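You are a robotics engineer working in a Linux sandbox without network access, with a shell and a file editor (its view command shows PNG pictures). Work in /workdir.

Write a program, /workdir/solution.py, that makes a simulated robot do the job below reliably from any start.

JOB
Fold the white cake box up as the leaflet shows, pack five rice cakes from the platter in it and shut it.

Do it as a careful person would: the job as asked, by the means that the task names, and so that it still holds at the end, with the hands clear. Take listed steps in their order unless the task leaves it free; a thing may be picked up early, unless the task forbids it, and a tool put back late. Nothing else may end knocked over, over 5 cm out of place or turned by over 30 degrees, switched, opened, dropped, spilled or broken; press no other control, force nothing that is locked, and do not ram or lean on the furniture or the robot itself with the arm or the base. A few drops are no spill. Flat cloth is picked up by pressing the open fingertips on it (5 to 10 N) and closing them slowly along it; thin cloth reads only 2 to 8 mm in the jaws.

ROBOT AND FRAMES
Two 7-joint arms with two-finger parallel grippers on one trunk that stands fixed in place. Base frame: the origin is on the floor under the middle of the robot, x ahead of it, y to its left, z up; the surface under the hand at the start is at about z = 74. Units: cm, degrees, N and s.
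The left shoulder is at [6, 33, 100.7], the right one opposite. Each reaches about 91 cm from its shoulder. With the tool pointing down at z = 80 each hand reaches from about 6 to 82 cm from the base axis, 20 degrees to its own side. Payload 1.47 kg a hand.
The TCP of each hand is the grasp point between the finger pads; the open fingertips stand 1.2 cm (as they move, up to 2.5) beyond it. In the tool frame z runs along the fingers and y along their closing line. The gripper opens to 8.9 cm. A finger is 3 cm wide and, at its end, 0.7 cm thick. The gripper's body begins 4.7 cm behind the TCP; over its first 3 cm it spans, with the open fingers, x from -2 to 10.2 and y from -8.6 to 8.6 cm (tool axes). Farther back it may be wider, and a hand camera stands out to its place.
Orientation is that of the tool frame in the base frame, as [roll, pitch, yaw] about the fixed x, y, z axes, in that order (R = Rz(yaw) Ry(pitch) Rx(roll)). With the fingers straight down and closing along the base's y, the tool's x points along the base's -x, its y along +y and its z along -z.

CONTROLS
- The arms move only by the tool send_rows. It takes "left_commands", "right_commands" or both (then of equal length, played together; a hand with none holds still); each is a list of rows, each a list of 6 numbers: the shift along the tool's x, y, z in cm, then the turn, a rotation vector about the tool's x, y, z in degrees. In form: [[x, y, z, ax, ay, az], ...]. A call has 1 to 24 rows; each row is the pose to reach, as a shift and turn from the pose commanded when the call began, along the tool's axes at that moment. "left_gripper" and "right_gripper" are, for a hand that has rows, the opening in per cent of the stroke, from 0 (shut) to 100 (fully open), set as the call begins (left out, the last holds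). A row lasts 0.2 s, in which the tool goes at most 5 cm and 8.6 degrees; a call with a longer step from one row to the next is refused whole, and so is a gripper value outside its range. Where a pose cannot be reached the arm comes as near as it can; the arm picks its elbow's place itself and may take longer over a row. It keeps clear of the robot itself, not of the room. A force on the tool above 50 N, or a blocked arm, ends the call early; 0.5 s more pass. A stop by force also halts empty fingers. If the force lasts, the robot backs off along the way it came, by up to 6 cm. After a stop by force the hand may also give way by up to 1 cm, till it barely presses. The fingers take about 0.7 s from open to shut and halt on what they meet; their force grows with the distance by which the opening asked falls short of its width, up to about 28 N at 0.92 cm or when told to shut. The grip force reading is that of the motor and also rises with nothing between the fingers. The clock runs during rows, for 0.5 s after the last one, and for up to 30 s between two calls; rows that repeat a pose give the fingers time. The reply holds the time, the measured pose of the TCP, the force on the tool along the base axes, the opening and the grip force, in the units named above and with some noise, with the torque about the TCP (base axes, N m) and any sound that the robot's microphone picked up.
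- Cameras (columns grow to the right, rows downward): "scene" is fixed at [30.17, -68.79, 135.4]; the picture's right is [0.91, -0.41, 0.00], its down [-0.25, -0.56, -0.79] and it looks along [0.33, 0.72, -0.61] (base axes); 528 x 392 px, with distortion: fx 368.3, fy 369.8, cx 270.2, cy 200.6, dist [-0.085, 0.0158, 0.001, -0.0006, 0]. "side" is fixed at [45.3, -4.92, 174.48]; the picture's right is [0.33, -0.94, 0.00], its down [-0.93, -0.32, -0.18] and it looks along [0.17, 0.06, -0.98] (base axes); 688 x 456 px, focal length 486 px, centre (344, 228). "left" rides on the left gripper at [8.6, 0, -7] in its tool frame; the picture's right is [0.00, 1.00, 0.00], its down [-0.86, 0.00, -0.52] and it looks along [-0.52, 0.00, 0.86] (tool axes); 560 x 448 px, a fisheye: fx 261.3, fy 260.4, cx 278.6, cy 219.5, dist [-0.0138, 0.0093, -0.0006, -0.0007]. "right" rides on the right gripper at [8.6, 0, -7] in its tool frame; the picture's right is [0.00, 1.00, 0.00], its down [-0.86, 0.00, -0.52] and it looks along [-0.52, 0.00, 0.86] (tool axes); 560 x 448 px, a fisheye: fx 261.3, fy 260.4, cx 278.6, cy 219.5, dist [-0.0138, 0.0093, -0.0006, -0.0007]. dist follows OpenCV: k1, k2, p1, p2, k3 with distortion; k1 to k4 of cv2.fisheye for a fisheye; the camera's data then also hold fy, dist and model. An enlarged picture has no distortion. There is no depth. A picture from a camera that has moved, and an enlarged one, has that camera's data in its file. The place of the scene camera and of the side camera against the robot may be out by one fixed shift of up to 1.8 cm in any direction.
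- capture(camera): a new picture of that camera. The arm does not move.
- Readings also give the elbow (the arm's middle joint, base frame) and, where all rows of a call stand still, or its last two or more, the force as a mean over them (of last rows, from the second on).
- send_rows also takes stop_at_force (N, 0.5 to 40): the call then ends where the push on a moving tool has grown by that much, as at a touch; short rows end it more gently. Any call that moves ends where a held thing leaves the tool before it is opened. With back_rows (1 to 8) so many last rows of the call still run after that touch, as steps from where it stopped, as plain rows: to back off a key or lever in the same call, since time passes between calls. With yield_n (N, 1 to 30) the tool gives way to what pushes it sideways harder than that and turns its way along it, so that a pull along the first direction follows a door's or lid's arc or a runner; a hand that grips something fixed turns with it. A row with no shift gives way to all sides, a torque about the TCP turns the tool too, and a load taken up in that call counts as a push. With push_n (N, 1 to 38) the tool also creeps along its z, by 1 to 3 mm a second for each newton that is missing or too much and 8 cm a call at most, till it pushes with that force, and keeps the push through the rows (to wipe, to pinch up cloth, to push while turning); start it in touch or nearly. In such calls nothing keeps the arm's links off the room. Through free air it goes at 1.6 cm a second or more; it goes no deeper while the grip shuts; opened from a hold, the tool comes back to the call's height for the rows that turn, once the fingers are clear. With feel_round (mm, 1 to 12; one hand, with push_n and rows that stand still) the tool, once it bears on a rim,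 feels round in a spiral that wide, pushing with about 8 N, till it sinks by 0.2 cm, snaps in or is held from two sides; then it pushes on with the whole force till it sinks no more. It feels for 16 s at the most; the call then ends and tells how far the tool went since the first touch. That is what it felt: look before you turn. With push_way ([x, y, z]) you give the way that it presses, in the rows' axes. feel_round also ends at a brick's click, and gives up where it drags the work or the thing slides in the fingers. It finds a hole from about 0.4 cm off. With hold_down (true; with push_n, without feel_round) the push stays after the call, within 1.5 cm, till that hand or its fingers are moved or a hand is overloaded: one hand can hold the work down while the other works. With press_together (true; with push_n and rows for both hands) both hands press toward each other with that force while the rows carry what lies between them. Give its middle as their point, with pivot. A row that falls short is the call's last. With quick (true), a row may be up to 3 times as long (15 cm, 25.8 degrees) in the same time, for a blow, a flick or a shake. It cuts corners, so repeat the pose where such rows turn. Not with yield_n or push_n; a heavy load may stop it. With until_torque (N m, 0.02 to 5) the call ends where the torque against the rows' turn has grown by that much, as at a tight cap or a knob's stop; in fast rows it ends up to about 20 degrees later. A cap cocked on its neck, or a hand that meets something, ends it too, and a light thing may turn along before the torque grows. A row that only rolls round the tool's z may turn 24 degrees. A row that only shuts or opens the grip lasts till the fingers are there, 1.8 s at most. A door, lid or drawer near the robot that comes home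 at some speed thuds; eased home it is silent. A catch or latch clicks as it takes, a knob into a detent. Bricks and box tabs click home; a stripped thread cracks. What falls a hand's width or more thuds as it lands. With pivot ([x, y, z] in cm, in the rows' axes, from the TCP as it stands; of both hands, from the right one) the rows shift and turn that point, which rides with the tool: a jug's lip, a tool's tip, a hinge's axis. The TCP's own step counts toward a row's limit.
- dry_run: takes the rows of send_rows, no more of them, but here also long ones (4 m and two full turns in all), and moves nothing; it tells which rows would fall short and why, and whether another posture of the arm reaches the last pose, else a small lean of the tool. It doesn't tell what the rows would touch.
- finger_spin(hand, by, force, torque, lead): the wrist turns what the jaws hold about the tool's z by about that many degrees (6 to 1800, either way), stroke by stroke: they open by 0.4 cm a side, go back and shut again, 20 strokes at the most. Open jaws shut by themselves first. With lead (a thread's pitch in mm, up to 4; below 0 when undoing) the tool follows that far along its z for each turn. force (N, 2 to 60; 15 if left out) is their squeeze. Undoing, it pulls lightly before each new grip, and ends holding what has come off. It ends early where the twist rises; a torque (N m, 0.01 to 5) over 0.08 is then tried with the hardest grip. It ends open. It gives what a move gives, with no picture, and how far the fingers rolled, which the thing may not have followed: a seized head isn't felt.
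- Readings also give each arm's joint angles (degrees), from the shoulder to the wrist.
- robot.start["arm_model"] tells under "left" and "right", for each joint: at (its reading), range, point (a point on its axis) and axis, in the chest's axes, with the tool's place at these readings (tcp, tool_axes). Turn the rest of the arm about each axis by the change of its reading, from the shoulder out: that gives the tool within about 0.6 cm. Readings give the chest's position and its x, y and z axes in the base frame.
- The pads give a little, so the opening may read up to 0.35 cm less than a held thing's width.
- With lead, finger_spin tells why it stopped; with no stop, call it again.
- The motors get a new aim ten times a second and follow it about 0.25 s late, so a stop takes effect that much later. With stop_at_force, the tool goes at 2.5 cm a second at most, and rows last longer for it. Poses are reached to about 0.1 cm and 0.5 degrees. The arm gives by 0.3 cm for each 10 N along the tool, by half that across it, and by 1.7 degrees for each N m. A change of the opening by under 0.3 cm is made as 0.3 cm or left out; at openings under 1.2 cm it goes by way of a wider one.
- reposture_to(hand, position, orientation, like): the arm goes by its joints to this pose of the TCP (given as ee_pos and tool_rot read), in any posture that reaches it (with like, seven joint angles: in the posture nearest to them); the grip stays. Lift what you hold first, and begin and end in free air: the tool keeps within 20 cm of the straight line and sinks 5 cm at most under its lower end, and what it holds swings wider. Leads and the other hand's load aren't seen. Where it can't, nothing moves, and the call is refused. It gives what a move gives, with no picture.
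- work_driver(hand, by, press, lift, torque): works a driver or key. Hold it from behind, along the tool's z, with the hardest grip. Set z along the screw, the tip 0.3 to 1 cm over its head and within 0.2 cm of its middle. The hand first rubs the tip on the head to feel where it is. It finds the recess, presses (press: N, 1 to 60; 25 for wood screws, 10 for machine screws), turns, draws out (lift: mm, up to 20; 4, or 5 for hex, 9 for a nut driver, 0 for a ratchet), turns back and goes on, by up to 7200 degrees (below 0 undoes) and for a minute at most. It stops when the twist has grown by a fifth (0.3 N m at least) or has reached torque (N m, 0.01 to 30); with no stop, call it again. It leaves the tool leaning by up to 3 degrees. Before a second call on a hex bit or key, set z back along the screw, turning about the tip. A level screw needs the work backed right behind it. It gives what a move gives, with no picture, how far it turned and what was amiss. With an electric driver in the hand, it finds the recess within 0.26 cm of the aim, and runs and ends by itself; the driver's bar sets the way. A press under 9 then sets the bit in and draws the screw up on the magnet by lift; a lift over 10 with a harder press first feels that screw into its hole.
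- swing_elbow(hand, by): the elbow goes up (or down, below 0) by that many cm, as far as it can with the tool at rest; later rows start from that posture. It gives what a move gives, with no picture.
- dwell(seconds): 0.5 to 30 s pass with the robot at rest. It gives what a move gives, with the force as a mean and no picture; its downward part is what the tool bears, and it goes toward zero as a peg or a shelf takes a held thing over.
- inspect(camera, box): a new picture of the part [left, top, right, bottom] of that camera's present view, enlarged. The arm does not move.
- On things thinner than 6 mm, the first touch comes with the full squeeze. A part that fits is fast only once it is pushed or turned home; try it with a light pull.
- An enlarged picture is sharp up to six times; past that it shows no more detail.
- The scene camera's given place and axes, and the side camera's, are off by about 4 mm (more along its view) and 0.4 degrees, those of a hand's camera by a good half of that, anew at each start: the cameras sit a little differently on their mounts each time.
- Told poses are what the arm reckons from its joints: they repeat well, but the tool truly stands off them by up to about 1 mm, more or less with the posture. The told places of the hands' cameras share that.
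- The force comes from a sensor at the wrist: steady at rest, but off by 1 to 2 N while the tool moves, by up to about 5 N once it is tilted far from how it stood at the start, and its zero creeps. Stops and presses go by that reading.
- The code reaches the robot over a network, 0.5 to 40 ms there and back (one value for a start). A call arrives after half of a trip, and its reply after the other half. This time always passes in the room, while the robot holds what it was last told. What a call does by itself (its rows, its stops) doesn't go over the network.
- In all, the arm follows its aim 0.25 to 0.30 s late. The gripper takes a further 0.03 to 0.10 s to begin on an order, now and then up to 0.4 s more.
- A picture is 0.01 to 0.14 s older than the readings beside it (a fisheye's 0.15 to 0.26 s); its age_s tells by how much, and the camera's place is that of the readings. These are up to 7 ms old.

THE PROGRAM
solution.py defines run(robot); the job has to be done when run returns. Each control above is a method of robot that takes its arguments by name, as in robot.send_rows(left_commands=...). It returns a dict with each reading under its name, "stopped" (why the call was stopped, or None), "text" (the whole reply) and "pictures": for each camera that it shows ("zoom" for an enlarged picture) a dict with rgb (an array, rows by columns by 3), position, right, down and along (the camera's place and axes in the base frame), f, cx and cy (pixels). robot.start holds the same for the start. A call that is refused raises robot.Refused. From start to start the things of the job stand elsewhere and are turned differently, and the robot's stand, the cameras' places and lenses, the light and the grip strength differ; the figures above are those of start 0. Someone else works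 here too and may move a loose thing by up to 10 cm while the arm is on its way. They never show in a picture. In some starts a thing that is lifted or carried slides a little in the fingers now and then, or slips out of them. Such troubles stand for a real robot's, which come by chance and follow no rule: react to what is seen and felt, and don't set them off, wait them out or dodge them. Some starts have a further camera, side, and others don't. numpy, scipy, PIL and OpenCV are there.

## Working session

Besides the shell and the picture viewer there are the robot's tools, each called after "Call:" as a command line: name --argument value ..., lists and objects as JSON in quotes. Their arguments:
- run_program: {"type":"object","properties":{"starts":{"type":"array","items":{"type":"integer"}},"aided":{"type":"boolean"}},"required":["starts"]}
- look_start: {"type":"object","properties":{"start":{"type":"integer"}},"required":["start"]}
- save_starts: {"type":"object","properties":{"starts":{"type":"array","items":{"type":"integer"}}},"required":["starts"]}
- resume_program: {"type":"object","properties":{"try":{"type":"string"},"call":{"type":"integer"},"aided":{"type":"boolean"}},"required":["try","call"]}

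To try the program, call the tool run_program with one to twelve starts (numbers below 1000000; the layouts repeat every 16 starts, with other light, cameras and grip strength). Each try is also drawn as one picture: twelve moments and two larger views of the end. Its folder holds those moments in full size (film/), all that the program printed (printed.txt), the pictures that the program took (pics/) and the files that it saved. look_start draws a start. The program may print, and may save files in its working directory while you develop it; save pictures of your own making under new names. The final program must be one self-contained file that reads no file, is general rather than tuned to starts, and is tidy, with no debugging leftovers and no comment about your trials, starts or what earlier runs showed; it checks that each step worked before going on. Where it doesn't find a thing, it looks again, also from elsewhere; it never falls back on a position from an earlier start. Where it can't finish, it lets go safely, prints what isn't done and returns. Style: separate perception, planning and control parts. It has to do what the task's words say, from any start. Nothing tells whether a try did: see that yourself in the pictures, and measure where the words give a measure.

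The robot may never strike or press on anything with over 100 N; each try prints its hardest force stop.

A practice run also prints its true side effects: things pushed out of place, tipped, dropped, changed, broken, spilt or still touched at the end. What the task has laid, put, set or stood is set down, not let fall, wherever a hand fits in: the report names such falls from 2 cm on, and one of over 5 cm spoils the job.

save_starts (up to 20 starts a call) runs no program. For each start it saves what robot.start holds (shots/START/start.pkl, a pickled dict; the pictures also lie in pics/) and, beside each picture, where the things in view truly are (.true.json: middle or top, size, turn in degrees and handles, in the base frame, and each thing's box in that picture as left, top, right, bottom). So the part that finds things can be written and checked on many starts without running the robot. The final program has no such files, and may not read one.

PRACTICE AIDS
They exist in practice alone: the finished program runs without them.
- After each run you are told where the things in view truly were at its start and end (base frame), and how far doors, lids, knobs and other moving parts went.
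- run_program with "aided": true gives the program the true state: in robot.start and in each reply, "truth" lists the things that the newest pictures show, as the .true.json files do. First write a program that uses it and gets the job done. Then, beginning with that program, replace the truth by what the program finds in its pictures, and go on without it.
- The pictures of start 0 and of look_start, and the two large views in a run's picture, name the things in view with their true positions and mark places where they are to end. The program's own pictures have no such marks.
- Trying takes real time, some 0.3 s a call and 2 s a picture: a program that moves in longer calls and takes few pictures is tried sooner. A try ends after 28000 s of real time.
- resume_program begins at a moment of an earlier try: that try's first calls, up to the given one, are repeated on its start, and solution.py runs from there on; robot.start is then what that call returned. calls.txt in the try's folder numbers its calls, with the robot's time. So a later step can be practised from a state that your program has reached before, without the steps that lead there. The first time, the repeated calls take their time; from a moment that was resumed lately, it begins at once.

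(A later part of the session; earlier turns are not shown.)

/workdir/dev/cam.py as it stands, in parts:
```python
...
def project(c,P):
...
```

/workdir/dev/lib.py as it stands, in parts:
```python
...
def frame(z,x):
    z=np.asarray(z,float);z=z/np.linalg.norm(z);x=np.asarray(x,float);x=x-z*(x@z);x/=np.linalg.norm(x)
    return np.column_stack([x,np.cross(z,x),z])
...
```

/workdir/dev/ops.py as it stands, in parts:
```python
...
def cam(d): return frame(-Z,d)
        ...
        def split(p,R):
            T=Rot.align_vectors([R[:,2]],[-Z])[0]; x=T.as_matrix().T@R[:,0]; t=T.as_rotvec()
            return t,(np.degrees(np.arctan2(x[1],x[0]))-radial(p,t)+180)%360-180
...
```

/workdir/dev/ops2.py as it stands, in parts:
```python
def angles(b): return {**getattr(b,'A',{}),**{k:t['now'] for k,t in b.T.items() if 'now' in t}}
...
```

View /workdir/pics/sheet_right.png

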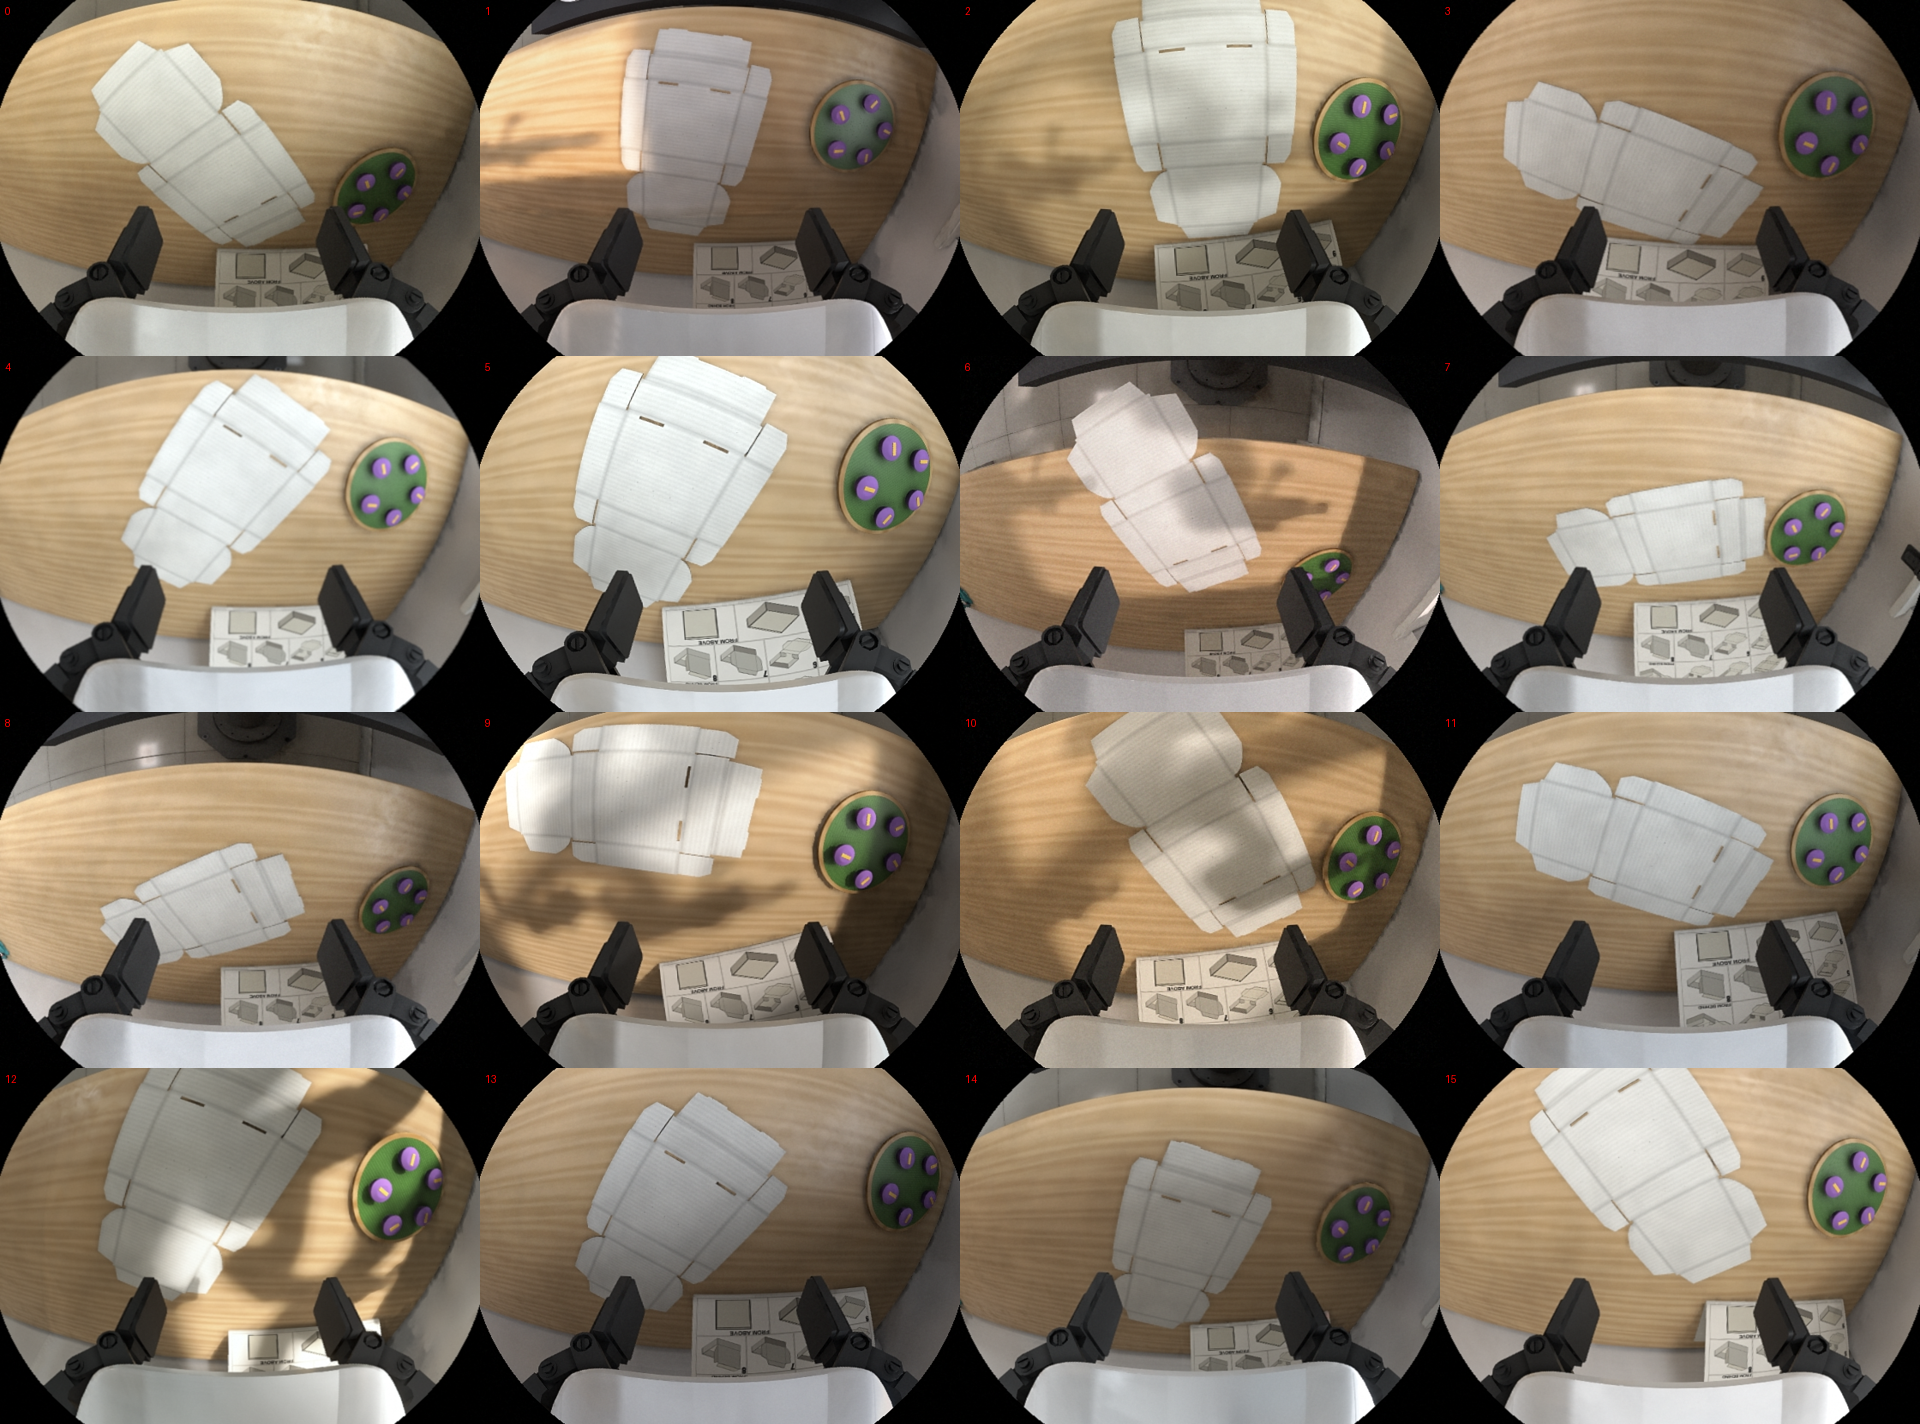

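```bash
cd /workdir; cat dev/cam.py dev/top.py; python3 - <<'E'
import pickle,json
for i in range(16):
    s=pickle.load(open(f'shots/{i}/start.pkl','rb'))
    T={}
    for c in s['pictures']:
        for t in json.load(open(f'shots/{i}/pics/000_{c}.true.json'))['things']: T[t['name']]=t
    print(i,list(s['pictures']),s['left_ee_pos'],s['right_ee_pos'],T['platter']['centre'],[ (k,v.get('centre'),v.get('size'),v.get('yaw')) for k,v in T.items() if 'box' not in k and k not in('platter','rice cake')])
print({k:(v if k!='rgb' else v.shape) for k,v in s['pictures']['left'].items()}); print([k for k in s])
E
```

```text
import numpy as np, cv2
def project(c,P):
    V=np.asarray(P,float)-np.asarray(c['position'])
    x,y,d=V@np.asarray(c['right']),V@np.asarray(c['down']),V@np.asarray(c['along'])
    k=c.get('dist')
    if c.get('model')=='fisheye':
        r=np.hypot(x,y)+1e-9; t=np.arctan2(r,d); s=t*(1+k[0]*t**2+k[1]*t**4+k[2]*t**6+k[3]*t**8)/r
        x,y=x*s,y*s; ok=t<1.15
    else:
        ok=d>1; d=np.maximum(d,1); x,y=x/d,y/d
        if k is not None and len(k):
            r=x*x+y*y; ok&=r<1.3; s=1+k[0]*r+k[1]*r*r+k[4]*r**3
            x,y=x*s+2*k[2]*x*y+k[3]*(r+2*x*x),y*s+k[2]*(r+2*y*y)+2*k[3]*x*y
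    u,v=c['cx']+c['f']*x,c['cy']+c.get('fy',c['f'])*y
    H,W=c['rgb'].shape[:2]
    return u,v,ok&(u>=0)&(v>=0)&(u<=W-1)&(v<=H-1)
import pickle,sys,numpy as np,cv2
sys.path.insert(0,'/workdir/dev')
from cam import project
S=2.9
ims=[]
for i in range(16):
    s=pickle.load(open(f'/workdir/shots/{i}/start.pkl','rb'))
    y,x=np.meshgrid(80-np.arange(int(160*S))/S,110-np.arange(int(110*S))/S)
    P=np.dstack([x,y,x*0+74])
    img=np.zeros(x.shape+(3,),'u1')
    for cam in('side','scene'):
        c=s['pictures'][cam];u,v,ok=project(c,P)
        im=cv2.remap(c['rgb'][...,::-1].copy(),u.astype('f4'),v.astype('f4'),cv2.INTER_LINEAR); img[ok]=im[ok]
    for cam in('left','right'):
        c=s['pictures'][cam];u,v,ok=project(c,P); ok&=(v<250)|((v<370)&(abs(u-280)<90)); 
        ok&=(y>c['position'][1]-20) if cam=='left' else (y<c['position'][1]+20)
        im=cv2.remap(c['rgb'][...,::-1].copy(),u.astype('f4'),v.astype('f4'),cv2.INTER_LINEAR); img[ok]=im[ok]
    for g in range(-60,80,20):
        img[::4,int((80-g)*S)]=(0,0,255);cv2.putText(img,str(g),(int((80-g)*S),315),0,.35,(0,255,255))
    for g in range(20,110,20):
        img[int((110-g)*S),::4]=(0,0,255);cv2.putText(img,str(g),(0,int((110-g)*S)),0,.35,(0,255,255))
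    cv2.putText(img,str(i),(20,20),0,.7,(255,0,0),2)
    ims.append(img)
cv2.imwrite('/workdir/pics/m.png',np.vstack([np.hstack(ims[k*4:k*4+4]) for k in range(4)]))
0 ['scene', 'right', 'left', 'side'] [48.58, 30.6, 101.43] [48.95, -9.77, 102.41] [66.2, 21.4, 74.5] []
1 ['scene', 'right', 'left', 'side'] [40.48, 34.81, 105.63] [38.69, -5.87, 107.55] [41.9, 23.5, 74.5] []Traceback (most recent call last):
  File "<stdin>", line 7, in <module>
KeyError: 'platter'
```

```bash
cd /workdir; ls runs/041*/pics | head -8; ls runs/030*/pics | wc -l; cat runs/041*/pics/*_left.json | head -c 700; echo; python3 - <<'E'
import pickle,json,sys,numpy as np,cv2
sys.path.insert(0,'dev'); from cam import project
for i in range(16):
    s=pickle.load(open(f'shots/{i}/start.pkl','rb')); T={}
    for c in s['pictures']:
        for t in json.load(open(f'shots/{i}/pics/000_{c}.true.json'))['things']: T[t['name']]=t
    b=T['white cake box']; a=np.radians(b['yaw']); B=np.array([[np.cos(a),-np.sin(a),0],[np.sin(a),np.cos(a),0],[0,0,1]])
    out=str(i)
    for cam in('left','right'):
        c=s['pictures'][cam]; im=c['rgb'].astype(float); t=(im[...,0]-im[...,2])/(im[...,0]+im[...,2]+10)
        for nm,g in(('card',[(x,y,0) for x in np.linspace(-7,7,15) for y in np.linspace(-6,28,30)]),('wood',[(x,y,0) for x in(-17,-16,-15,15,16,17) for y in np.linspace(-10,15,30)])):
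            u,v,ok=project(c,np.array(g)@B.T+b['centre']); ok&=v<240
            if ok.sum()>20: out+=f' {cam[0]}{nm} '+str(np.percentile(t[v[ok].astype(int),u[ok].astype(int)],[3,50,97]).round(2))
    print(out)
print({k:(v if k!='rgb' else v.shape) for k,v in s['pictures']['left'].items()}); print([k for k in s])
E
```

```text
402_zoom.json
402_zoom.png
403_scene.json
403_scene.png
405_left.json
405_left.png
412_right.json
412_right.png
54
{"position": [55.44, 4.51, 85.54], "right": [0.0029, -1.0, -0.0011], "down": [-0.857, -0.0032, 0.5154], "along": [-0.5154, -0.0005, -0.857], "f": 261.3, "cx": 278.6, "cy": 219.5, "fy": 260.4, "dist": [-0.0138, 0.0093, -0.0006, -0.0007], "model": "fisheye", "age_s": 0.205}{"position": [55.43, 13.6, 87.66], "right": [-0.0013, -0.8911, 0.4537], "down": [-0.8533, 0.2376, 0.4642], "along": [-0.5215, -0.3866, -0.7606], "f": 261.3, "cx": 278.6, "cy": 219.5, "fy": 260.4, "dist": [-0.0138, 0.0093, -0.0006, -0.0007], "model": "fisheye", "age_s": 0.205}{"position": [55.43, 8.18, 90.47], "right": [-0.0015, -0.8913, 0.4534], "down": [-0.8529, 0.2379, 0.4647], "along": [-0.522, -0.386, -0.7606], "f": 261.
0 lcard [0.05 0.06 0.08] lwood [0.24 0.27 0.3 ] rcard [0.02 0.03 0.04] rwood [0.18 0.22 0.27]
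1 lcard [0.02 0.04 0.07] lwood [0.22 0.26 0.31] rcard [0.02 0.03 0.06] rwood [0.21 0.25 0.31]
2 lcard [0.03 0.06 0.07] lwood [0.22 0.25 0.31] rcard [0.02 0.03 0.04] rwood [0.17 0.22 0.26]
3 lcard [0.04 0.05 0.06] lwood [0.22 0.24 0.27] rcard [0.03 0.04 0.04] rwood [0.22 0.24 0.26]
4 lcard [0.04 0.05 0.05] lwood [0.22 0.24 0.26] rcard [-0.01 -0.01  0.  ] rwood [0.15 0.18 0.21]
5 lcard [0.03 0.04 0.05] lwood [0.21 0.23 0.25] rcard [-0.01 -0.    0.01] rwood [0.16 0.19 0.22]
6 lcard [0.   0.02 0.03] lwood [0.13 0.21 0.24] rcard [0.03 0.04 0.05] rwood [0.22 0.25 0.29]
7 lcard [0.   0.01 0.01] lwood [0.18 0.2  0.22] rcard [0.   0.01 0.02] rwood [0.17 0.19 0.22]
8 lcard [0.03 0.04 0.04] lwood [0.2  0.22 0.24] rcard [0.01 0.01 0.02] rwood [0.19 0.21 0.23]
9 lcard [0.04 0.05 0.07] lwood [0.   0.27 0.29] rcard [0.01 0.03 0.04] rwood [0.09 0.25 0.28]
10 lcard [0.08 0.09 0.11] lwood [0.26 0.29 0.32] rcard [0.07 0.09 0.11] rwood [0.26 0.29 0.34]
11 lcard [-0.03 -0.03 -0.02] lwood [0.14 0.16 0.18] rcard [-0.01  0.    0.01] rwood [0.13 0.16 0.22]
12 lcard [0.02 0.04 0.05] lwood [0.22 0.24 0.26] rcard [0.02 0.04 0.06] rwood [0.18 0.24 0.27]
13 lcard [-0.03 -0.02 -0.  ] lwood [0.17 0.19 0.2 ] rcard [-0.    0.01  0.02] rwood [0.17 0.2  0.23]
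14 lcard [0.04 0.05 0.05] lwood [0.21 0.23 0.25] rcard [0.04 0.05 0.05] rwood [0.22 0.23 0.25]
15 lcard [-0.    0.    0.01] lwood [0.   0.19 0.22] rcard [0.01 0.02 0.02] rwood [0.16 0.2  0.24]
{'position': array([ 39.05,  37.8 , 115.18]), 'right': array([-0.0045,  1.    , -0.0027]), 'down': array([0.8548, 0.0052, 0.5189]), 'along': array([ 5.189e-01,  1.000e-04, -8.548e-01]), 'f': 261.3, 'cx': 278.6, 'cy': 219.5, 'fy': 260.4, 'dist': array([-0.0138,  0.0093, -0.0006, -0.0007]), 'model': 'fisheye', 'age_s': 0.194, 'rgb': (448, 560, 3)}
['stopped', 'text', 'clock', 'left_ee_pos', 'left_tool_rot', 'left_wrist_force', 'left_ft_torque', 'left_gripper_width', 'left_grasp_force', 'left_joint angles', 'left_elbow', 'right_ee_pos', 'right_tool_rot', 'right_wrist_force', 'right_ft_torque', 'right_gripper_width', 'right_grasp_force', 'right_joint angles', 'right_elbow', 'chest position', 'chest axes', 'pictures', 'arm_model']
```

```bash
mkdir -p /workdir/src; cd /workdir/src
cat > 00_geometry.py <<'E'
"""Fold a one-piece cake box, pack five rice cakes from the platter in it and shut it.

The file has five parts: geometry, the models of the box and the arms, perception,
planning and control.  Lengths are in cm, angles in degrees and forces in N.
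"""
import itertools
from typing import NamedTuple

import cv2
import numpy as np
from scipy import ndimage, signal
from scipy.optimize import least_squares
from scipy.spatial.distance import cdist
from scipy.spatial.transform import Rotation

# ======================================================================================
# Geometry
# ======================================================================================

X, Y, Z = np.eye(3)


class Setback(Exception):
    """A move or a step did not go as planned."""


def vec(*values):
    return np.array(values, float)


def norm(v):
    return np.linalg.norm(v, axis=-1)


def unit(v):
    return v / norm(v)[..., None]


def cos(degrees):
    return np.cos(np.radians(degrees))


def sin(degrees):
    return np.sin(np.radians(degrees))


def bearing(v):
    return np.degrees(np.arctan2(v[1], v[0]))


def heading(degrees):
    return vec(cos(degrees), sin(degrees), 0)


def wrap(degrees):
    return (degrees + 180) % 360 - 180


def rotation(vector):
    """The matrix of a rotation vector given in degrees."""
    return cv2.Rodrigues(np.radians(vector).astype(float))[0]


def rotation_vector(matrix):
    return Rotation.from_matrix(matrix).as_rotvec(degrees=True)


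def along_polygon(corners, step):
    """Points at most `step` apart round a closed polygon."""
    sides = zip(corners, np.roll(corners, -1, 0))
    return np.vstack([np.linspace(a, b, int(norm(b - a) / step) + 1, endpoint=False) for a, b in sides])


class Pose(NamedTuple):
    p: np.ndarray
    R: np.ndarray

    def shifted(self, by):
        return Pose(self.p + by, self.R)

    def turned(self, about, vector):
        turn = rotation(vector)
        return Pose(about + turn @ (self.p - about), turn @ self.R)


E
cat > 10_box.py <<'E'
# ======================================================================================
# Model of the box
#
# Box frame: origin on the table under the middle of the floor, x to the box's right,
# y towards the lid, z up.  Panel outlines are given for the flat blank.
# ======================================================================================

CARD = 0.3                # thickness of the card
SIDE_X = 8.65             # creases of the side walls
END_Y = 8.15              # creases of the front and the back wall
WALL = 4.82               # height of the walls, from crease to crease
WALL_TOP = 0.66           # strip between the front wall and the inner wall
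INNER = 4.67              # height of the inner wall
WING_X = 8.25             # creases of the lid's wings
LID = 15.28               # length of the lid
TUCK = 3.9                # width of the wings and of the flap
EAR_Y = 7.85              # creases of the ears
EAR = {-1: 5.95, 1: 5.45}  # length of the front (-1) and the back (1) ears
RIM_Z = WALL + CARD       # top of the finished tray
FRONT_Y = -END_Y + WALL_TOP / 2   # middle of the finished, double front wall
FLAP_Y = END_Y + WALL + LID

CAKES = 5
CAKE_WIDTH = 4.4
CAKE_HEIGHT = 2.2
PLATTER_HEIGHT = 1.0
CAKE_PLACES = [(-4.3, 3.7), (4.3, 3.7), (-4.3, -2.7), (4.3, -2.7), (0.0, 0.5)]


class Panel(NamedTuple):
    parent: str           # the panel that it hangs on
    hinge: np.ndarray     # a point of its crease
    out: np.ndarray       # direction from the crease into the panel
    outline: np.ndarray


def build_panels():
    def panel(parent, hinge, out, outline):
        return Panel(parent, vec(*hinge, CARD / 2), out, np.array(outline, float))

    def mirrored(half):
        return half + [(-x, y) for x, y in reversed(half)]

    top, inner, edge = -END_Y - WALL, -END_Y - WALL - WALL_TOP, -END_Y - WALL - WALL_TOP - INNER
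    back = END_Y + WALL
    panels = {
        "floor": panel(None, (0, 0), X, mirrored([(SIDE_X, -END_Y), (SIDE_X, END_Y)])),
        "front": panel("floor", (0, -END_Y), -Y, mirrored([(8.8, -END_Y), (8.8, top)])),
        "top": panel("front", (0, top), -Y, mirrored([(8.4, top), (8.4, inner)])),
        "inner": panel("top", (0, inner), -Y, mirrored(
            [(8.35, inner), (8.1, edge), (6.5, edge), (6.3, edge - 0.35), (3.2, edge - 0.35), (3.0, edge)])),
        "back": panel("floor", (0, END_Y), Y, mirrored([(SIDE_X, END_Y), (SIDE_X, back)])),
        "lid": panel("back", (0, back), Y, mirrored([(WING_X, back), (WING_X, FLAP_Y)])),
        "flap": panel("lid", (0, FLAP_Y), Y, mirrored([(7.7, FLAP_Y), (6.55, FLAP_Y + TUCK)])),
    }
    wing = [(8.25, 13.55), (9.0, 13.75), (9.8, 14.3), (10.6, 15.15), (11.4, 16.4),
            (12.15, 17.95), (12.15, 26.1), (8.25, 27.5)]
    for s in (1, -1):
        side = [(SIDE_X, -EAR_Y), (13.45, -EAR_Y), (13.45, EAR_Y), (SIDE_X, EAR_Y)]
        panels["side", s] = panel("floor", (s * SIDE_X, 0), s * X, np.multiply(side, (s, 1)))
        panels["wing", s] = panel("lid", (s * WING_X, 22), s * X, np.multiply(wing, (s, 1)))
        for end in (1, -1):
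            tip = EAR_Y + EAR[end]
            ear = [(8.95, EAR_Y), (8.95, tip), (12.2, tip), (13.25, tip - 2), (13.25, EAR_Y)]
            panels["ear", s, end] = panel(("side", s), (0, end * EAR_Y), end * Y, np.multiply(ear, (s, end)))
    return panels


PANELS = build_panels()


def lineage(name):
    """A panel and all that it hangs on, up to the floor."""
    return [name] + lineage(PANELS[name].parent) if name else []


class Box:
    """Where the box lies and how far each of its creases is folded."""

    def __init__(self, place, table, angles=()):
        self.place = np.array(place, float)      # x, y and yaw in the base frame
        self.table = table
        self.angles = {**dict.fromkeys(PANELS, 0.0), **dict(angles)}

    def at(self, place):
        return Box(place, self.table, self.angles)

    def folded(self, angles):
        return Box(self.place, self.table, {**self.angles, **angles})

    @property
    def axes(self):
        return rotation(Z * self.place[2])

    @property
    def origin(self):
        return vec(*self.place[:2], self.table)

    def to_base(self, points):
        return self.origin + points @ self.axes.T

    def to_box(self, points):
        return (points - self.origin) @ self.axes

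    def pose(self, pose):
        return Pose(self.to_base(pose.p), self.axes @ pose.R)

    def corners(self, name, height=CARD / 2):
        """A panel's outline in the box frame; `height` 0 gives its outer face, CARD its inner."""
        outline = PANELS[name].outline
        points = np.column_stack([outline, np.full(len(outline), height)])
        for link in lineage(name):
            if self.angles[link]:
                hinge, axis = PANELS[link].hinge, np.cross(PANELS[link].out, Z)
                points = hinge + (points - hinge) @ rotation(axis * self.angles[link]).T
        return points

    def edge_points(self, step=1.0):
        """Points along the edges of all panels, in the box frame."""
        return np.vstack([along_polygon(self.corners(name), step) for name in PANELS])

    def distance_to(self, other):
        """How far the floor's corners lie from those of another box."""
        corners = self.corners("floor")
        return norm(self.to_base(corners) - other.to_base(corners)).max()


E
cat > 15_arm.py <<'E'
# ======================================================================================
# Model of the arms
# ======================================================================================

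HANDS = ("left", "right")
OTHER = {"left": "right", "right": "left"}
SHOULDER = {"left": vec(6, 33, 100.7), "right": vec(6, -33, 100.7)}
UPPER_ARM, FOREARM, WRIST_OFFSET, HAND_LENGTH = 29.77, 35.12, 7.6, 24.7
STROKE = 8.9              # widest opening of the gripper
FINGER_WIDTH, FINGER_THICKNESS = 3.0, 0.62


def finger_reach(opening):
    """How far the fingertips stand beyond the TCP."""
    return float(np.interp(opening, [0, 1.5, 3, 4.5, 6, 7.5, 8.9], [2.43, 2.52, 2.5, 2.37, 2.13, 1.77, 1.27]))


def pointing_down(camera, lean=0.0, towards=X):
    """Tool axes: fingers down, the camera on the given side, the wrist leaning some way."""
    upright = np.column_stack([camera, np.cross(-Z, camera), -Z])
    return rotation(np.cross(Z, towards) * lean) @ upright


def tips_at(point, R, opening=0.0):
    """The pose that puts the middle between the fingertips at a point."""
    return Pose(point - R[:, 2] * finger_reach(opening), R)


def pad_at(point, R, opening, side):
    """The pose that puts the end of the pad of the finger on the given side at a point."""
    return tips_at(point - R[:, 1] * np.sign(R[:, 1] @ side) * opening / 2, R, opening)


def lowest_at(point, R):
    """The pose that puts the lowest part of the shut fingertips at a point."""
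    corner = vec(FINGER_WIDTH / 2, FINGER_THICKNESS, 0) * np.sign(np.round(R[2], 2))
    return tips_at(point + R @ corner, R)


def hand_spheres(opening):
    """Spheres (x, y, z, radius) that fill the gripper and its camera, in the tool frame."""
    tip, half = finger_reach(opening), opening / 2
    one_side = [(x, half + 0.31, tip - z, 0.6) for z in (0.6, 1.9, 3.3) for x in (-1, 1)]
    one_side += [(0, half + 1, tip - 2.8, 1), (0, 2.6 + 0.44 * opening, tip - 4.6, 1.1),
                 (0, 4 + 0.38 * opening, tip - 6.4, 1.2), (0, 2.6, -7.4, 2.8), (0, 2, -10, 3.4),
                 (0, 1.8, -13, 3.7), (-4.2, 2.2, -10, 2.1)]
    return np.vstack([one_side, np.multiply(one_side, (1, -1, 1, 1)), [(8.8, 0, -7.9, 2.2), (5, 0, -11, 2)]])


class Postures:
    """How an arm stands, elbow up, at each of some tool poses."""

    def __init__(self, hand, poses, opening=0.0):
        p, R = np.array([pose.p for pose in poses]), np.array([pose.R for pose in poses])
        shoulder, fingers, camera = SHOULDER[hand], R[:, :, 2], R[:, :, 0]

        def dot(a, b):
            return np.sum(a * b, -1, keepdims=True)

        top = p - HAND_LENGTH * fingers
        forearm = unit(top - shoulder)
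        for _ in range(4):
            outward = unit(forearm - fingers * dot(forearm, fingers))
            wrist = top - WRIST_OFFSET * outward
            stretch = norm(wrist - shoulder)[:, None]
            line = (wrist - shoulder) / stretch
            up = unit(Z - line * line[:, 2:])
            span = np.minimum(stretch, UPPER_ARM + FOREARM - 0.1)
            foot = (span ** 2 + UPPER_ARM ** 2 - FOREARM ** 2) / (2 * span)
            self.elbow = shoulder + line * foot + up * np.sqrt(np.maximum(UPPER_ARM ** 2 - foot ** 2, 0))
            chord = unit(wrist - self.elbow)
            forearm = 0.975 * chord - 0.221 * np.cross(np.cross(line, up), chord)
        self.roll = np.degrees(np.arctan2(-dot(np.cross(outward, camera), fingers), dot(outward, camera)))[:, 0]
        self.ease = np.minimum((64.5 - stretch[:, 0]) * 0.7, (170 - abs(self.roll)) / 8)

        def limb(a, b, count, radius):
            centres = np.linspace(a, b, count, axis=1)
            return np.concatenate([centres, np.full((len(p), count, 1), radius)], -1)

        gripper = np.tile(hand_spheres(opening), (len(p), 1, 1))
        gripper[..., :3] = p[:, None] + gripper[..., :3] @ R.transpose(0, 2, 1)
        self.spheres = np.concatenate([gripper, limb(top, p - 15 * fingers, 4, 4.5), limb(wrist, top, 3, 5),
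                                       limb(wrist - 34.25 * forearm, wrist, 10, 5)], 1)

    def gap_to(self, spheres):
        """For each pose, the least gap between the arm and some other spheres."""
        own, others = self.spheres.reshape(-1, 4), spheres.reshape(-1, 4)
        gaps = (cdist(own[:, :3], others[:, :3]) - others[:, 3]).min(1) - own[:, 3]
        return gaps.reshape(len(self.spheres), -1).min(1)


E
cat > 20_perception.py <<'E'
# ======================================================================================
# Perception
#
# The card is told from the table by its tint, which shadows and sun leave nearly alone.
# ======================================================================================

NOMINAL_TABLE = 74.0
WOOD_TINT = 0.19          # by how much the table is warmer than the card
CELL = 0.5                # of the maps of the table
MAP_X, MAP_Y = np.arange(0, 110, CELL), np.arange(-75, 60, CELL)


def map_points(height):
    x, y = np.meshgrid(MAP_X, MAP_Y, indexing="ij")
    return np.dstack([x, y, np.full(x.shape, height)])


def map_index(points):
    return (points[..., :2] - (MAP_X[0], MAP_Y[0])) / CELL


def fill(mask, polygon, value=1):
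    cv2.fillPoly(mask, [np.round(np.clip(polygon, -2000, 2000) * 16).astype(np.int32)], value, shift=4)


def grow(mask, radius):
    size = 2 * int(round(radius)) + 1
    return cv2.dilate(mask.astype(np.uint8), cv2.getStructuringElement(cv2.MORPH_ELLIPSE, (size, size))) > 0


class View:
    """The picture of a hand's fisheye camera, with what the robot hides masked out."""

    def __init__(self, hand, picture, robot_spheres, mount):
        self.hand = hand
        self.mount = mount    # how the camera truly sits: shift and turn in its own axes
        self.centre = np.array(picture["position"], float)
        self.axes = np.array([picture[key] for key in ("right", "down", "along")], float)
        self.focal, self.middle = vec(picture["f"], picture["fy"]), vec(picture["cx"], picture["cy"])
        self.distortion = np.array(picture["dist"], float)
        self.rgb = cv2.GaussianBlur(picture["rgb"].astype(np.float32), (0, 0), 0.6)
        red, green, blue = cv2.split(self.rgb)
        self.clear = self.clear_part(robot_spheres)
        self.tint = (red - blue) / (red + blue + 10)
        wood = self.tint[(self.clear > 0) & (self.tint > 0.13) & (red > green)]
        self.tint -= (np.median(wood) if wood.size > 500 else 0.22) - WOOD_TINT
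        self.purple = ((blue + red) / 2 - green) / (blue + green + 10) > 0.09
        self.purple &= (blue > 1.2 * green + 3) & (self.clear > 0)
        self.green = (green > 1.08 * red + 3) & (green > 1.08 * blue + 3)

    def clear_part(self, spheres):
        rows, columns = np.indices(self.rgb.shape[:2])
        inside = np.hypot(columns - self.middle[0], rows - self.middle[1]) < 1.06 * self.focal[0]
        hidden = (~inside | grow(self.rgb.max(-1) < 28, 1)).astype(np.uint8)
        for *centre, radius in spheres:
            sight = np.array(centre) - self.centre
            if norm(sight) > radius + 2.5 and unit(sight) @ self.axes[2] > -0.2:
                u = unit(np.cross(sight, (0.1, 0.2, 1)))
                turns = np.arange(0, 360, 30)[:, None]
                ring = cos(turns) * u + sin(turns) * np.cross(unit(sight), u)
                fill(hidden, self.project(centre + ring * (radius * 1.12 + 0.15)))
        return (1 - hidden).astype(np.float32)

    def project(self, points, mount=None):
        mount = self.mount if mount is None else mount
        seen = ((points - self.centre) @ self.axes.T - mount[:3]) @ rotation(mount[3:])
        across = norm(seen[..., :2]) + 1e-9
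        angle = np.arctan2(across, seen[..., 2])
        bent = 1 + np.polyval([*self.distortion[::-1], 0], np.minimum(angle, 1.4) ** 2)
        return self.middle + self.focal * seen[..., :2] * (angle * bent / across)[..., None]

    def sample(self, image, pixels):
        at = np.atleast_2d(pixels[..., 0]).astype(np.float32), np.atleast_2d(pixels[..., 1]).astype(np.float32)
        return cv2.remap(image.astype(np.float32), *at, cv2.INTER_LINEAR).reshape(pixels.shape[:-1])

    def from_above(self, image, height):
        """An image of this view laid on the map, and which cells of the map it shows."""
        points = map_points(height)
        pixels = self.project(points)
        steep = (self.centre[2] - height) > 0.4 * norm(points - self.centre)
        return self.sample(image, pixels), (self.sample(self.clear, pixels) > 0.99) & steep

    def face(self, box, name):
        """The outline, in the box frame, of that face of a panel that is turned to the camera."""
        outer, inner = box.corners(name, 0), box.corners(name, CARD)
        return inner if (box.to_box(self.centre) - inner[0]) @ (inner[0] - outer[0]) > 0 else outer

    def silhouette(self, box):
        mask = np.zeros(self.clear.shape, np.uint8)
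        for name in PANELS:
            fill(mask, self.project(box.to_base(along_polygon(self.face(box, name), 1.0))))
        return mask

    def shadow_map(self, box):
        """The cells of the map that the box covers or hides from this camera."""
        mask = np.zeros((len(MAP_X), len(MAP_Y)), np.uint8)
        for name in PANELS:
            rays = box.to_base(box.corners(name)) - self.centre
            cast = self.centre + rays * ((box.table - self.centre[2]) / np.minimum(rays[:, 2:], -2))
            fill(mask, map_index(cast)[:, ::-1])
        return mask > 0


class Edges(NamedTuple):
    """Points of the box's outline and where one view shows them."""
    view: View
    points: np.ndarray    # in the box frame
    pixels: np.ndarray
    normals: np.ndarray   # in the picture, in cm for each pixel
    sought: int


def find_edges(view, box, reach, unsure):
    """Look for the step from card to table within `reach` of the box's expected outline."""
    points, tangents = [], []
    for name in PANELS:
        corners = view.face(box, name)
        for a, b in zip(corners, np.roll(corners, -1, 0)):
            loose = set(lineage(name)) & set(unsure)
            if norm(b - a) > 0.7 and (not loose or (max(a[2], b[2]) < CARD + 0.1 and box.angles[name] > 45)):
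                count = max(1, int(norm(b - a) / 0.5) - 1)
                points.append(np.linspace(a, b, count + 2)[1:-1])
                tangents.append(np.tile(unit(b - a), (count, 1)))
    points, tangents = np.vstack(points), np.vstack(tangents)
    pixels = view.project(box.to_base(points))
    normals = unit(view.project(box.to_base(points + 0.1 * tangents)) - pixels + 1e-9)[:, ::-1] * (1, -1)
    scale = view.focal[0] / norm(box.to_base(points) - view.centre)
    mask = view.silhouette(box)
    ahead, behind = (view.sample(mask, pixels + s * normals * (2 + 0.2 * scale[:, None])) for s in (1, -1))
    normals *= np.where(ahead > behind, -1, 1)[:, None]
    keep = (abs(ahead - behind) > 0.9) & (view.sample(view.clear, pixels) > 0.99)
    points, pixels, normals, scale = points[keep], pixels[keep], normals[keep], scale[keep]
    if not len(points):
        return Edges(view, points, pixels, normals, 0)

    steps = np.arange(-34, 34.1, 0.5)
    profile = pixels[:, None] + steps[:, None] * normals[:, None]
    tint, blue = view.sample(view.tint, profile), view.sample(view.rgb[..., 2], profile)
    inner, outer = (ndimage.uniform_filter1d(np.roll(tint, shift, 1), 5, axis=1) for shift in (6, -6))
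    usable = ndimage.minimum_filter1d(view.sample(view.clear, profile), 17, axis=1) > 0.99
    usable &= abs(steps) < np.clip(reach * scale, 3, 29)[:, None]
    usable &= (inner < 0.4 * WOOD_TINT) & (outer - inner > 0.4 * WOOD_TINT)
    fall = -ndimage.gaussian_filter1d(np.log(blue + 10), 1.2, axis=1, order=1)
    rows, best = np.arange(len(points)), np.argmax(np.where(usable, fall, -1), 1).clip(1, len(steps) - 2)
    before, peak, after = (fall[rows, best + k] for k in (-1, 0, 1))
    found = usable[rows, best] & (peak > 0.015) & (peak >= before) & (peak >= after)
    offset = steps[best] + 0.25 * (after - before) / np.maximum(2 * peak - before - after, 1e-6)
    seen = pixels + offset[:, None] * normals
    return Edges(view, points[found], seen[found], (normals / scale[:, None])[found], len(points))


def misfit(edges, box, mount=None):
    """How far, in cm, the box's outline lies from the edges that were seen."""
    return np.sum((edges.view.project(box.to_base(edges.points), mount) - edges.pixels) * edges.normals, 1)


def fit_box(views, box, unsure=(), reaches=(1.0, 0.5, 0.3)):
    """Refine the box's place; also gives how many edge points agree and what share they are."""
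    guess = box.place
    for reach in reaches:
        found = [find_edges(view, box, reach, unsure) for view in views]

        def residuals(place):
            return np.concatenate([misfit(edges, box.at(place)) for edges in found]
                                  + [(place - guess) * (0.1, 0.1, 0.1)])

        box = box.at(least_squares(residuals, box.place, loss="cauchy", f_scale=reach / 4).x)
    agreeing = sum(np.sum(abs(misfit(edges, box)) < 0.2) for edges in found)
    return box, agreeing, agreeing / max(1, sum(edges.sought for edges in found))


def calibrate(views, box):
    """From views of the flat blank, find the table's height and how the cameras truly sit."""
    def unpack(values):
        return Box(values[:3], values[3]), dict(zip(HANDS, values[4:].reshape(2, 6)))

    values = np.concatenate([box.place, [box.table], np.zeros(12)])
    for reach in (1.0, 0.5, 0.3):
        found = [find_edges(view, box, reach, ()) for view in views]

        def residuals(values):
            trial, mounts = unpack(values)
            return np.concatenate([misfit(edges, trial, mounts[edges.view.hand]) for edges in found]
                                  + [values[4:] * 0.2] * 8 + [[(values[3] - NOMINAL_TABLE) * 0.3]] * 8)

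        values = least_squares(residuals, values, loss="soft_l1", f_scale=reach / 4).x
        box, mounts = unpack(values)
        for view in views:
            view.mount = mounts[view.hand]
    return box, mounts


def search_box(views, box, yaws, radius):
    """The box's rough place: the best match of its silhouette within a radius and some yaws."""
    evidence = []
    for view in views:
        tint, shown = view.from_above(view.tint, box.table)
        coloured = view.from_above(view.green | view.purple, box.table)[0]
        evidence.append(np.clip(1 - 2 * np.maximum(tint / WOOD_TINT, coloured), -1, 1) * shown)
    if not any(box.angles.values()):
        views, evidence = views[:1], [sum(evidence)]
    i, j = np.round(map_index(box.origin)).astype(int)
    half = int(40 / CELL)
    anchor = map_points(0)[i, j, :2]
    near = norm(map_points(0)[..., :2] - anchor) <= radius
    best_score, best = -np.inf, box
    for yaw in yaws:
        score = 0
        for view, card in zip(views, evidence):
            shape = np.pad(view.shadow_map(box.at([*anchor, yaw])), half)[i:i + 2 * half + 1, j:j + 2 * half + 1]
            rim = shape & grow(~shape, 4)
            template = 0.15 * shape + rim - 1.0 * (grow(shape, 4) & ~shape)
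            score = score + signal.fftconvolve(card, template[::-1, ::-1], "same")
        a, b = np.unravel_index(np.argmax(np.where(near, score, -np.inf)), near.shape)
        if score[a, b] > best_score:
            best_score, best = score[a, b], box.at([MAP_X[a], MAP_Y[b], yaw])
    return best


class Site:
    """A map of the table: where it is free, and how high things stand on it."""

    def __init__(self, views, box):
        self.table = box.table
        wood = green = covered = np.zeros((len(MAP_X), len(MAP_Y)), bool)
        for view in views:
            tint, shown = view.from_above(view.tint, box.table)
            coloured, shown_higher = view.from_above(view.green | view.purple, box.table + PLATTER_HEIGHT)
            wood = wood | (shown & (tint > 0.55 * WOOD_TINT))
            green = green | (shown_higher & (coloured > 0.5))
            covered = covered | view.shadow_map(box)
        self.platter = self.largest(ndimage.binary_fill_holes(ndimage.binary_opening(green, iterations=2)))
        self.platter = grow(self.platter, 1.0 / CELL)
        wood = self.largest(ndimage.binary_opening(wood | covered | self.platter, iterations=2))
        wood = ndimage.binary_fill_holes(wood)
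        before_table = ~np.maximum.accumulate(wood, 0) & wood.any(0)
        blocked = ~(ndimage.binary_closing(wood, iterations=3) | grow(before_table, 2))
        self.height = np.minimum(1.5 * CELL * ndimage.distance_transform_edt(blocked), 35)
        self.height[self.platter] = PLATTER_HEIGHT + CAKE_HEIGHT
        blocked |= self.platter
        self.room = CELL * (ndimage.distance_transform_edt(~blocked) - ndimage.distance_transform_edt(blocked))
        self.support = CELL * ndimage.distance_transform_edt(~before_table)

    @staticmethod
    def largest(mask):
        labels, count = ndimage.label(mask)
        return labels == 1 + np.argmax(np.bincount(labels.ravel())[1:]) if count else mask

    @staticmethod
    def read(layer, points):
        return ndimage.map_coordinates(layer, np.moveaxis(map_index(points), -1, 0), order=1, mode="nearest")

    def headroom(self, postures):
        """For each pose, how far the arm stays above the things that stand on the table."""
        spheres = postures.spheres
        height = self.read(self.height, spheres)
        gaps = spheres[..., 2] - spheres[..., 3] - self.table - height
        return np.where((height > 0) | (spheres[..., 3] > 1), gaps, np.inf).min(1)


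def find_cakes(view, height):
    """Middles of the cakes in a view, taking them to stand on a surface at that height."""
    level = height + 0.6 * CAKE_HEIGHT
    purple = ndimage.binary_fill_holes(ndimage.binary_closing(view.purple, iterations=2))
    share, shown = view.from_above(purple, level)
    labels, count = ndimage.label(share > 0.3)
    points, cakes = map_points(level), []
    for label in range(1, count + 1):
        blob = labels == label
        area = share[blob].sum() * CELL ** 2 / (np.pi * CAKE_WIDTH ** 2 / 4)
        if 0.5 < area < 1.9 and shown[grow(blob, 1)].all():
            cakes.append(vec(*np.average(points[blob], 0, share[blob])[:2], height))
    return cakes


E
cat > ../dev/tv.py <<'E'
import pickle,json,sys,time,glob
for f in sorted(glob.glob('/workdir/src/[012]*.py')): exec(open(f).read())
np.set_printoptions(suppress=True,linewidth=200,precision=2)
def spheres_of(s):
    return np.vstack([Postures(h,[Pose(np.array(s[h+'_ee_pos']),Rotation.from_euler('xyz',s[h+'_tool_rot'],degrees=True).as_matrix())],s[h+'_gripper_width']).spheres[0] for h in HANDS])
def start(i):
    s=pickle.load(open(f'/workdir/shots/{i}/start.pkl','rb')); T={}; C=[]
    for c in s['pictures']:
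        for t in json.load(open(f'/workdir/shots/{i}/pics/000_{c}.true.json'))['things']:
            T[t['name']]=t
            if t['name']=='rice cake': C.append(t['centre'])
    return [View(h,s['pictures'][h],spheres_of(s),np.zeros(6)) for h in HANDS],T,np.array(C)
def draw(v,box=None,unsure=()):
    im=(v.rgb*(.45+.55*v.clear[...,None])).astype('u1')[...,::-1].copy()
    if box:
        e=find_edges(v,box,.3,unsure)
        for n in PANELS: cv2.polylines(im,[np.round(v.project(box.to_base(along_polygon(v.face(box,n),1.)))*16).astype(np.int32)],True,(255,120,0),1,cv2.LINE_AA,4)
        for p in e.pixels: cv2.circle(im,tuple(np.round(p).astype(int)),1,(0,0,255),-1)
    return im
def sheet(ims,cols,scale=1):
    ims=ims+[ims[0]*0]*(-len(ims)%cols); M=np.vstack([np.hstack(ims[k:k+cols]) for k in range(0,len(ims),cols)])
    cv2.imwrite('/workdir/pics/m.png',cv2.resize(M,None,fx=scale,fy=scale,interpolation=cv2.INTER_AREA))
E
cat > ../dev/t1.py <<'E'
exec(open('/workdir/dev/tv.py').read())
ims=[]
for i in range(16):
    V,T,C=start(i); t=time.time(); b=search_box(V,Box([50,-10,0],74.),range(0,360,4),60); t=time.time()-t
    tr=vec(*T['white cake box']['centre'][:2],T['white cake box']['yaw']); d=lambda b:vec(*(b.place-tr)[:2],wrap(b.place[2]-tr[2]))
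    f,n,sh=fit_box(V,b,reaches=(2,1,.5,.3)); r=[fit_box([v],f) for v in V]
    print(i,'%.1fs'%t,d(b),d(f),n,'%.2f'%sh,[(d(x[0]),int(x[1]),round(float(x[2]),2)) for x in r])
    if i in(6,9): ims+=[draw(v,f) for v in V]
sheet(ims,2)
E
cd ..; python3 dev/t1.py
```

```text
0 0.4s [-0.1  0.  -2. ] [-0.25  0.06 -0.16] 343 0.80 [(array([-0.41,  0.32, -0.27]), 162, 0.93), (array([-0.24,  0.04, -0.18]), 254, 1.0)]
1 0.4s [ 0.3 -0.3  1. ] [ 0.04 -0.19 -0.31] 433 0.96 [(array([-0.02, -0.23, -0.38]), 194, 0.92), (array([ 0.07, -0.16, -0.17]), 236, 0.99)]
2 0.4s [-0.1 -0.2  1. ] [-0.08  0.09 -0.11] 369 0.79 [(array([-0.18, -0.13,  0.41]), 200, 0.83), (array([-0.03,  0.12, -0.18]), 207, 0.94)]
3 0.4s [0.  0.1 0. ] [ 0.16  0.25 -0.21] 305 0.72 [(array([ 0.15,  0.43, -0.18]), 121, 0.7), (array([ 0.15,  0.17, -0.27]), 234, 0.95)]
4 0.4s [0. 0. 1.] [ 0.02 -0.26 -0.41] 345 0.71 [(array([ 0.31, -0.12, -0.15]), 245, 0.98), (array([-0.07, -0.24, -0.44]), 234, 0.99)]
5 0.4s [-0.1  0.3  0. ] [-0.37  0.18 -0.31] 152 0.40 [(array([-0.9 ,  0.45, -0.3 ]), 125, 0.81), (array([-0.2 ,  0.49, -0.52]), 102, 0.46)]
6 0.4s [0.  0.2 0. ] [-0.05  0.04  1.  ] 176 0.43 [(array([-0.17,  0.59,  0.19]), 138, 0.87), (array([-0.15, -0.21,  0.64]), 137, 0.54)]
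7 0.3s [ 0.3 -0.5  1. ] [ 0.05 -0.52 -0.66] 279 0.64 [(array([ 0.24, -0.48, -0.26]), 156, 0.76), (array([-0.09,  0.06, -0.73]), 120, 0.52)]
8 0.3s [ 0.3 -0.8  0. ] [-0.09 -0.76  0.2 ] 225 0.49 [(array([-0.12, -0.84,  0.34]), 110, 0.46), (array([-0.37, -0.07,  0.04]), 175, 0.81)]
9 0.3s [ 0.1 -0.1 -2. ] [-0.01 -0.17  0.16] 253 0.75 [(array([-0.3 , -0.09, -0.1 ]), 113, 0.95), (array([ 0.01, -0.2 ,  0.09]), 210, 0.97)]
10 0.3s [0.  0.1 2. ] [ 0.61 -0.13  0.06] 219 0.52 [(array([-0.41,  0.29,  0.43]), 183, 0.98), (array([ 0.63, -0.13,  0.06]), 217, 0.96)]
11 0.3s [-0.3 -0.3 -2. ] [-0.3  -0.28 -0.36] 353 0.81 [(array([-0.27, -0.1 , -0.19]), 175, 0.97), (array([-0.32, -0.47, -0.5 ]), 219, 0.87)]
12 0.3s [ 0.5 -0.2  1. ] [ 0.42 -0.13 -0.4 ] 198 0.57 [(array([ 0.78, -0.45, -0.74]), 121, 0.85), (array([ 0.06,  0.1 , -0.24]), 143, 0.69)]
13 0.3s [-0.3  0.   2. ] [-0.   -0.04  0.01] 253 0.71 [(array([ 0.39, -0.68,  0.18]), 93, 0.68), (array([-0.02, -0.01,  0.02]), 222, 1.0)]
14 0.3s [ 0.3 -0.2  1. ] [-0.03 -0.02 -0.34] 271 0.62 [(array([ 0.29,  0.3 , -0.27]), 212, 0.97), (array([-0.06, -0.03, -0.36]), 215, 1.0)]
15 0.3s [-0.2 -0.3  0. ] [ 0.1  -0.4   0.37] 239 0.65 [(array([ 0.4 , -0.75,  0.75]), 123, 0.84), (array([ 0.06, -0.37,  0.55]), 204, 0.94)]
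```

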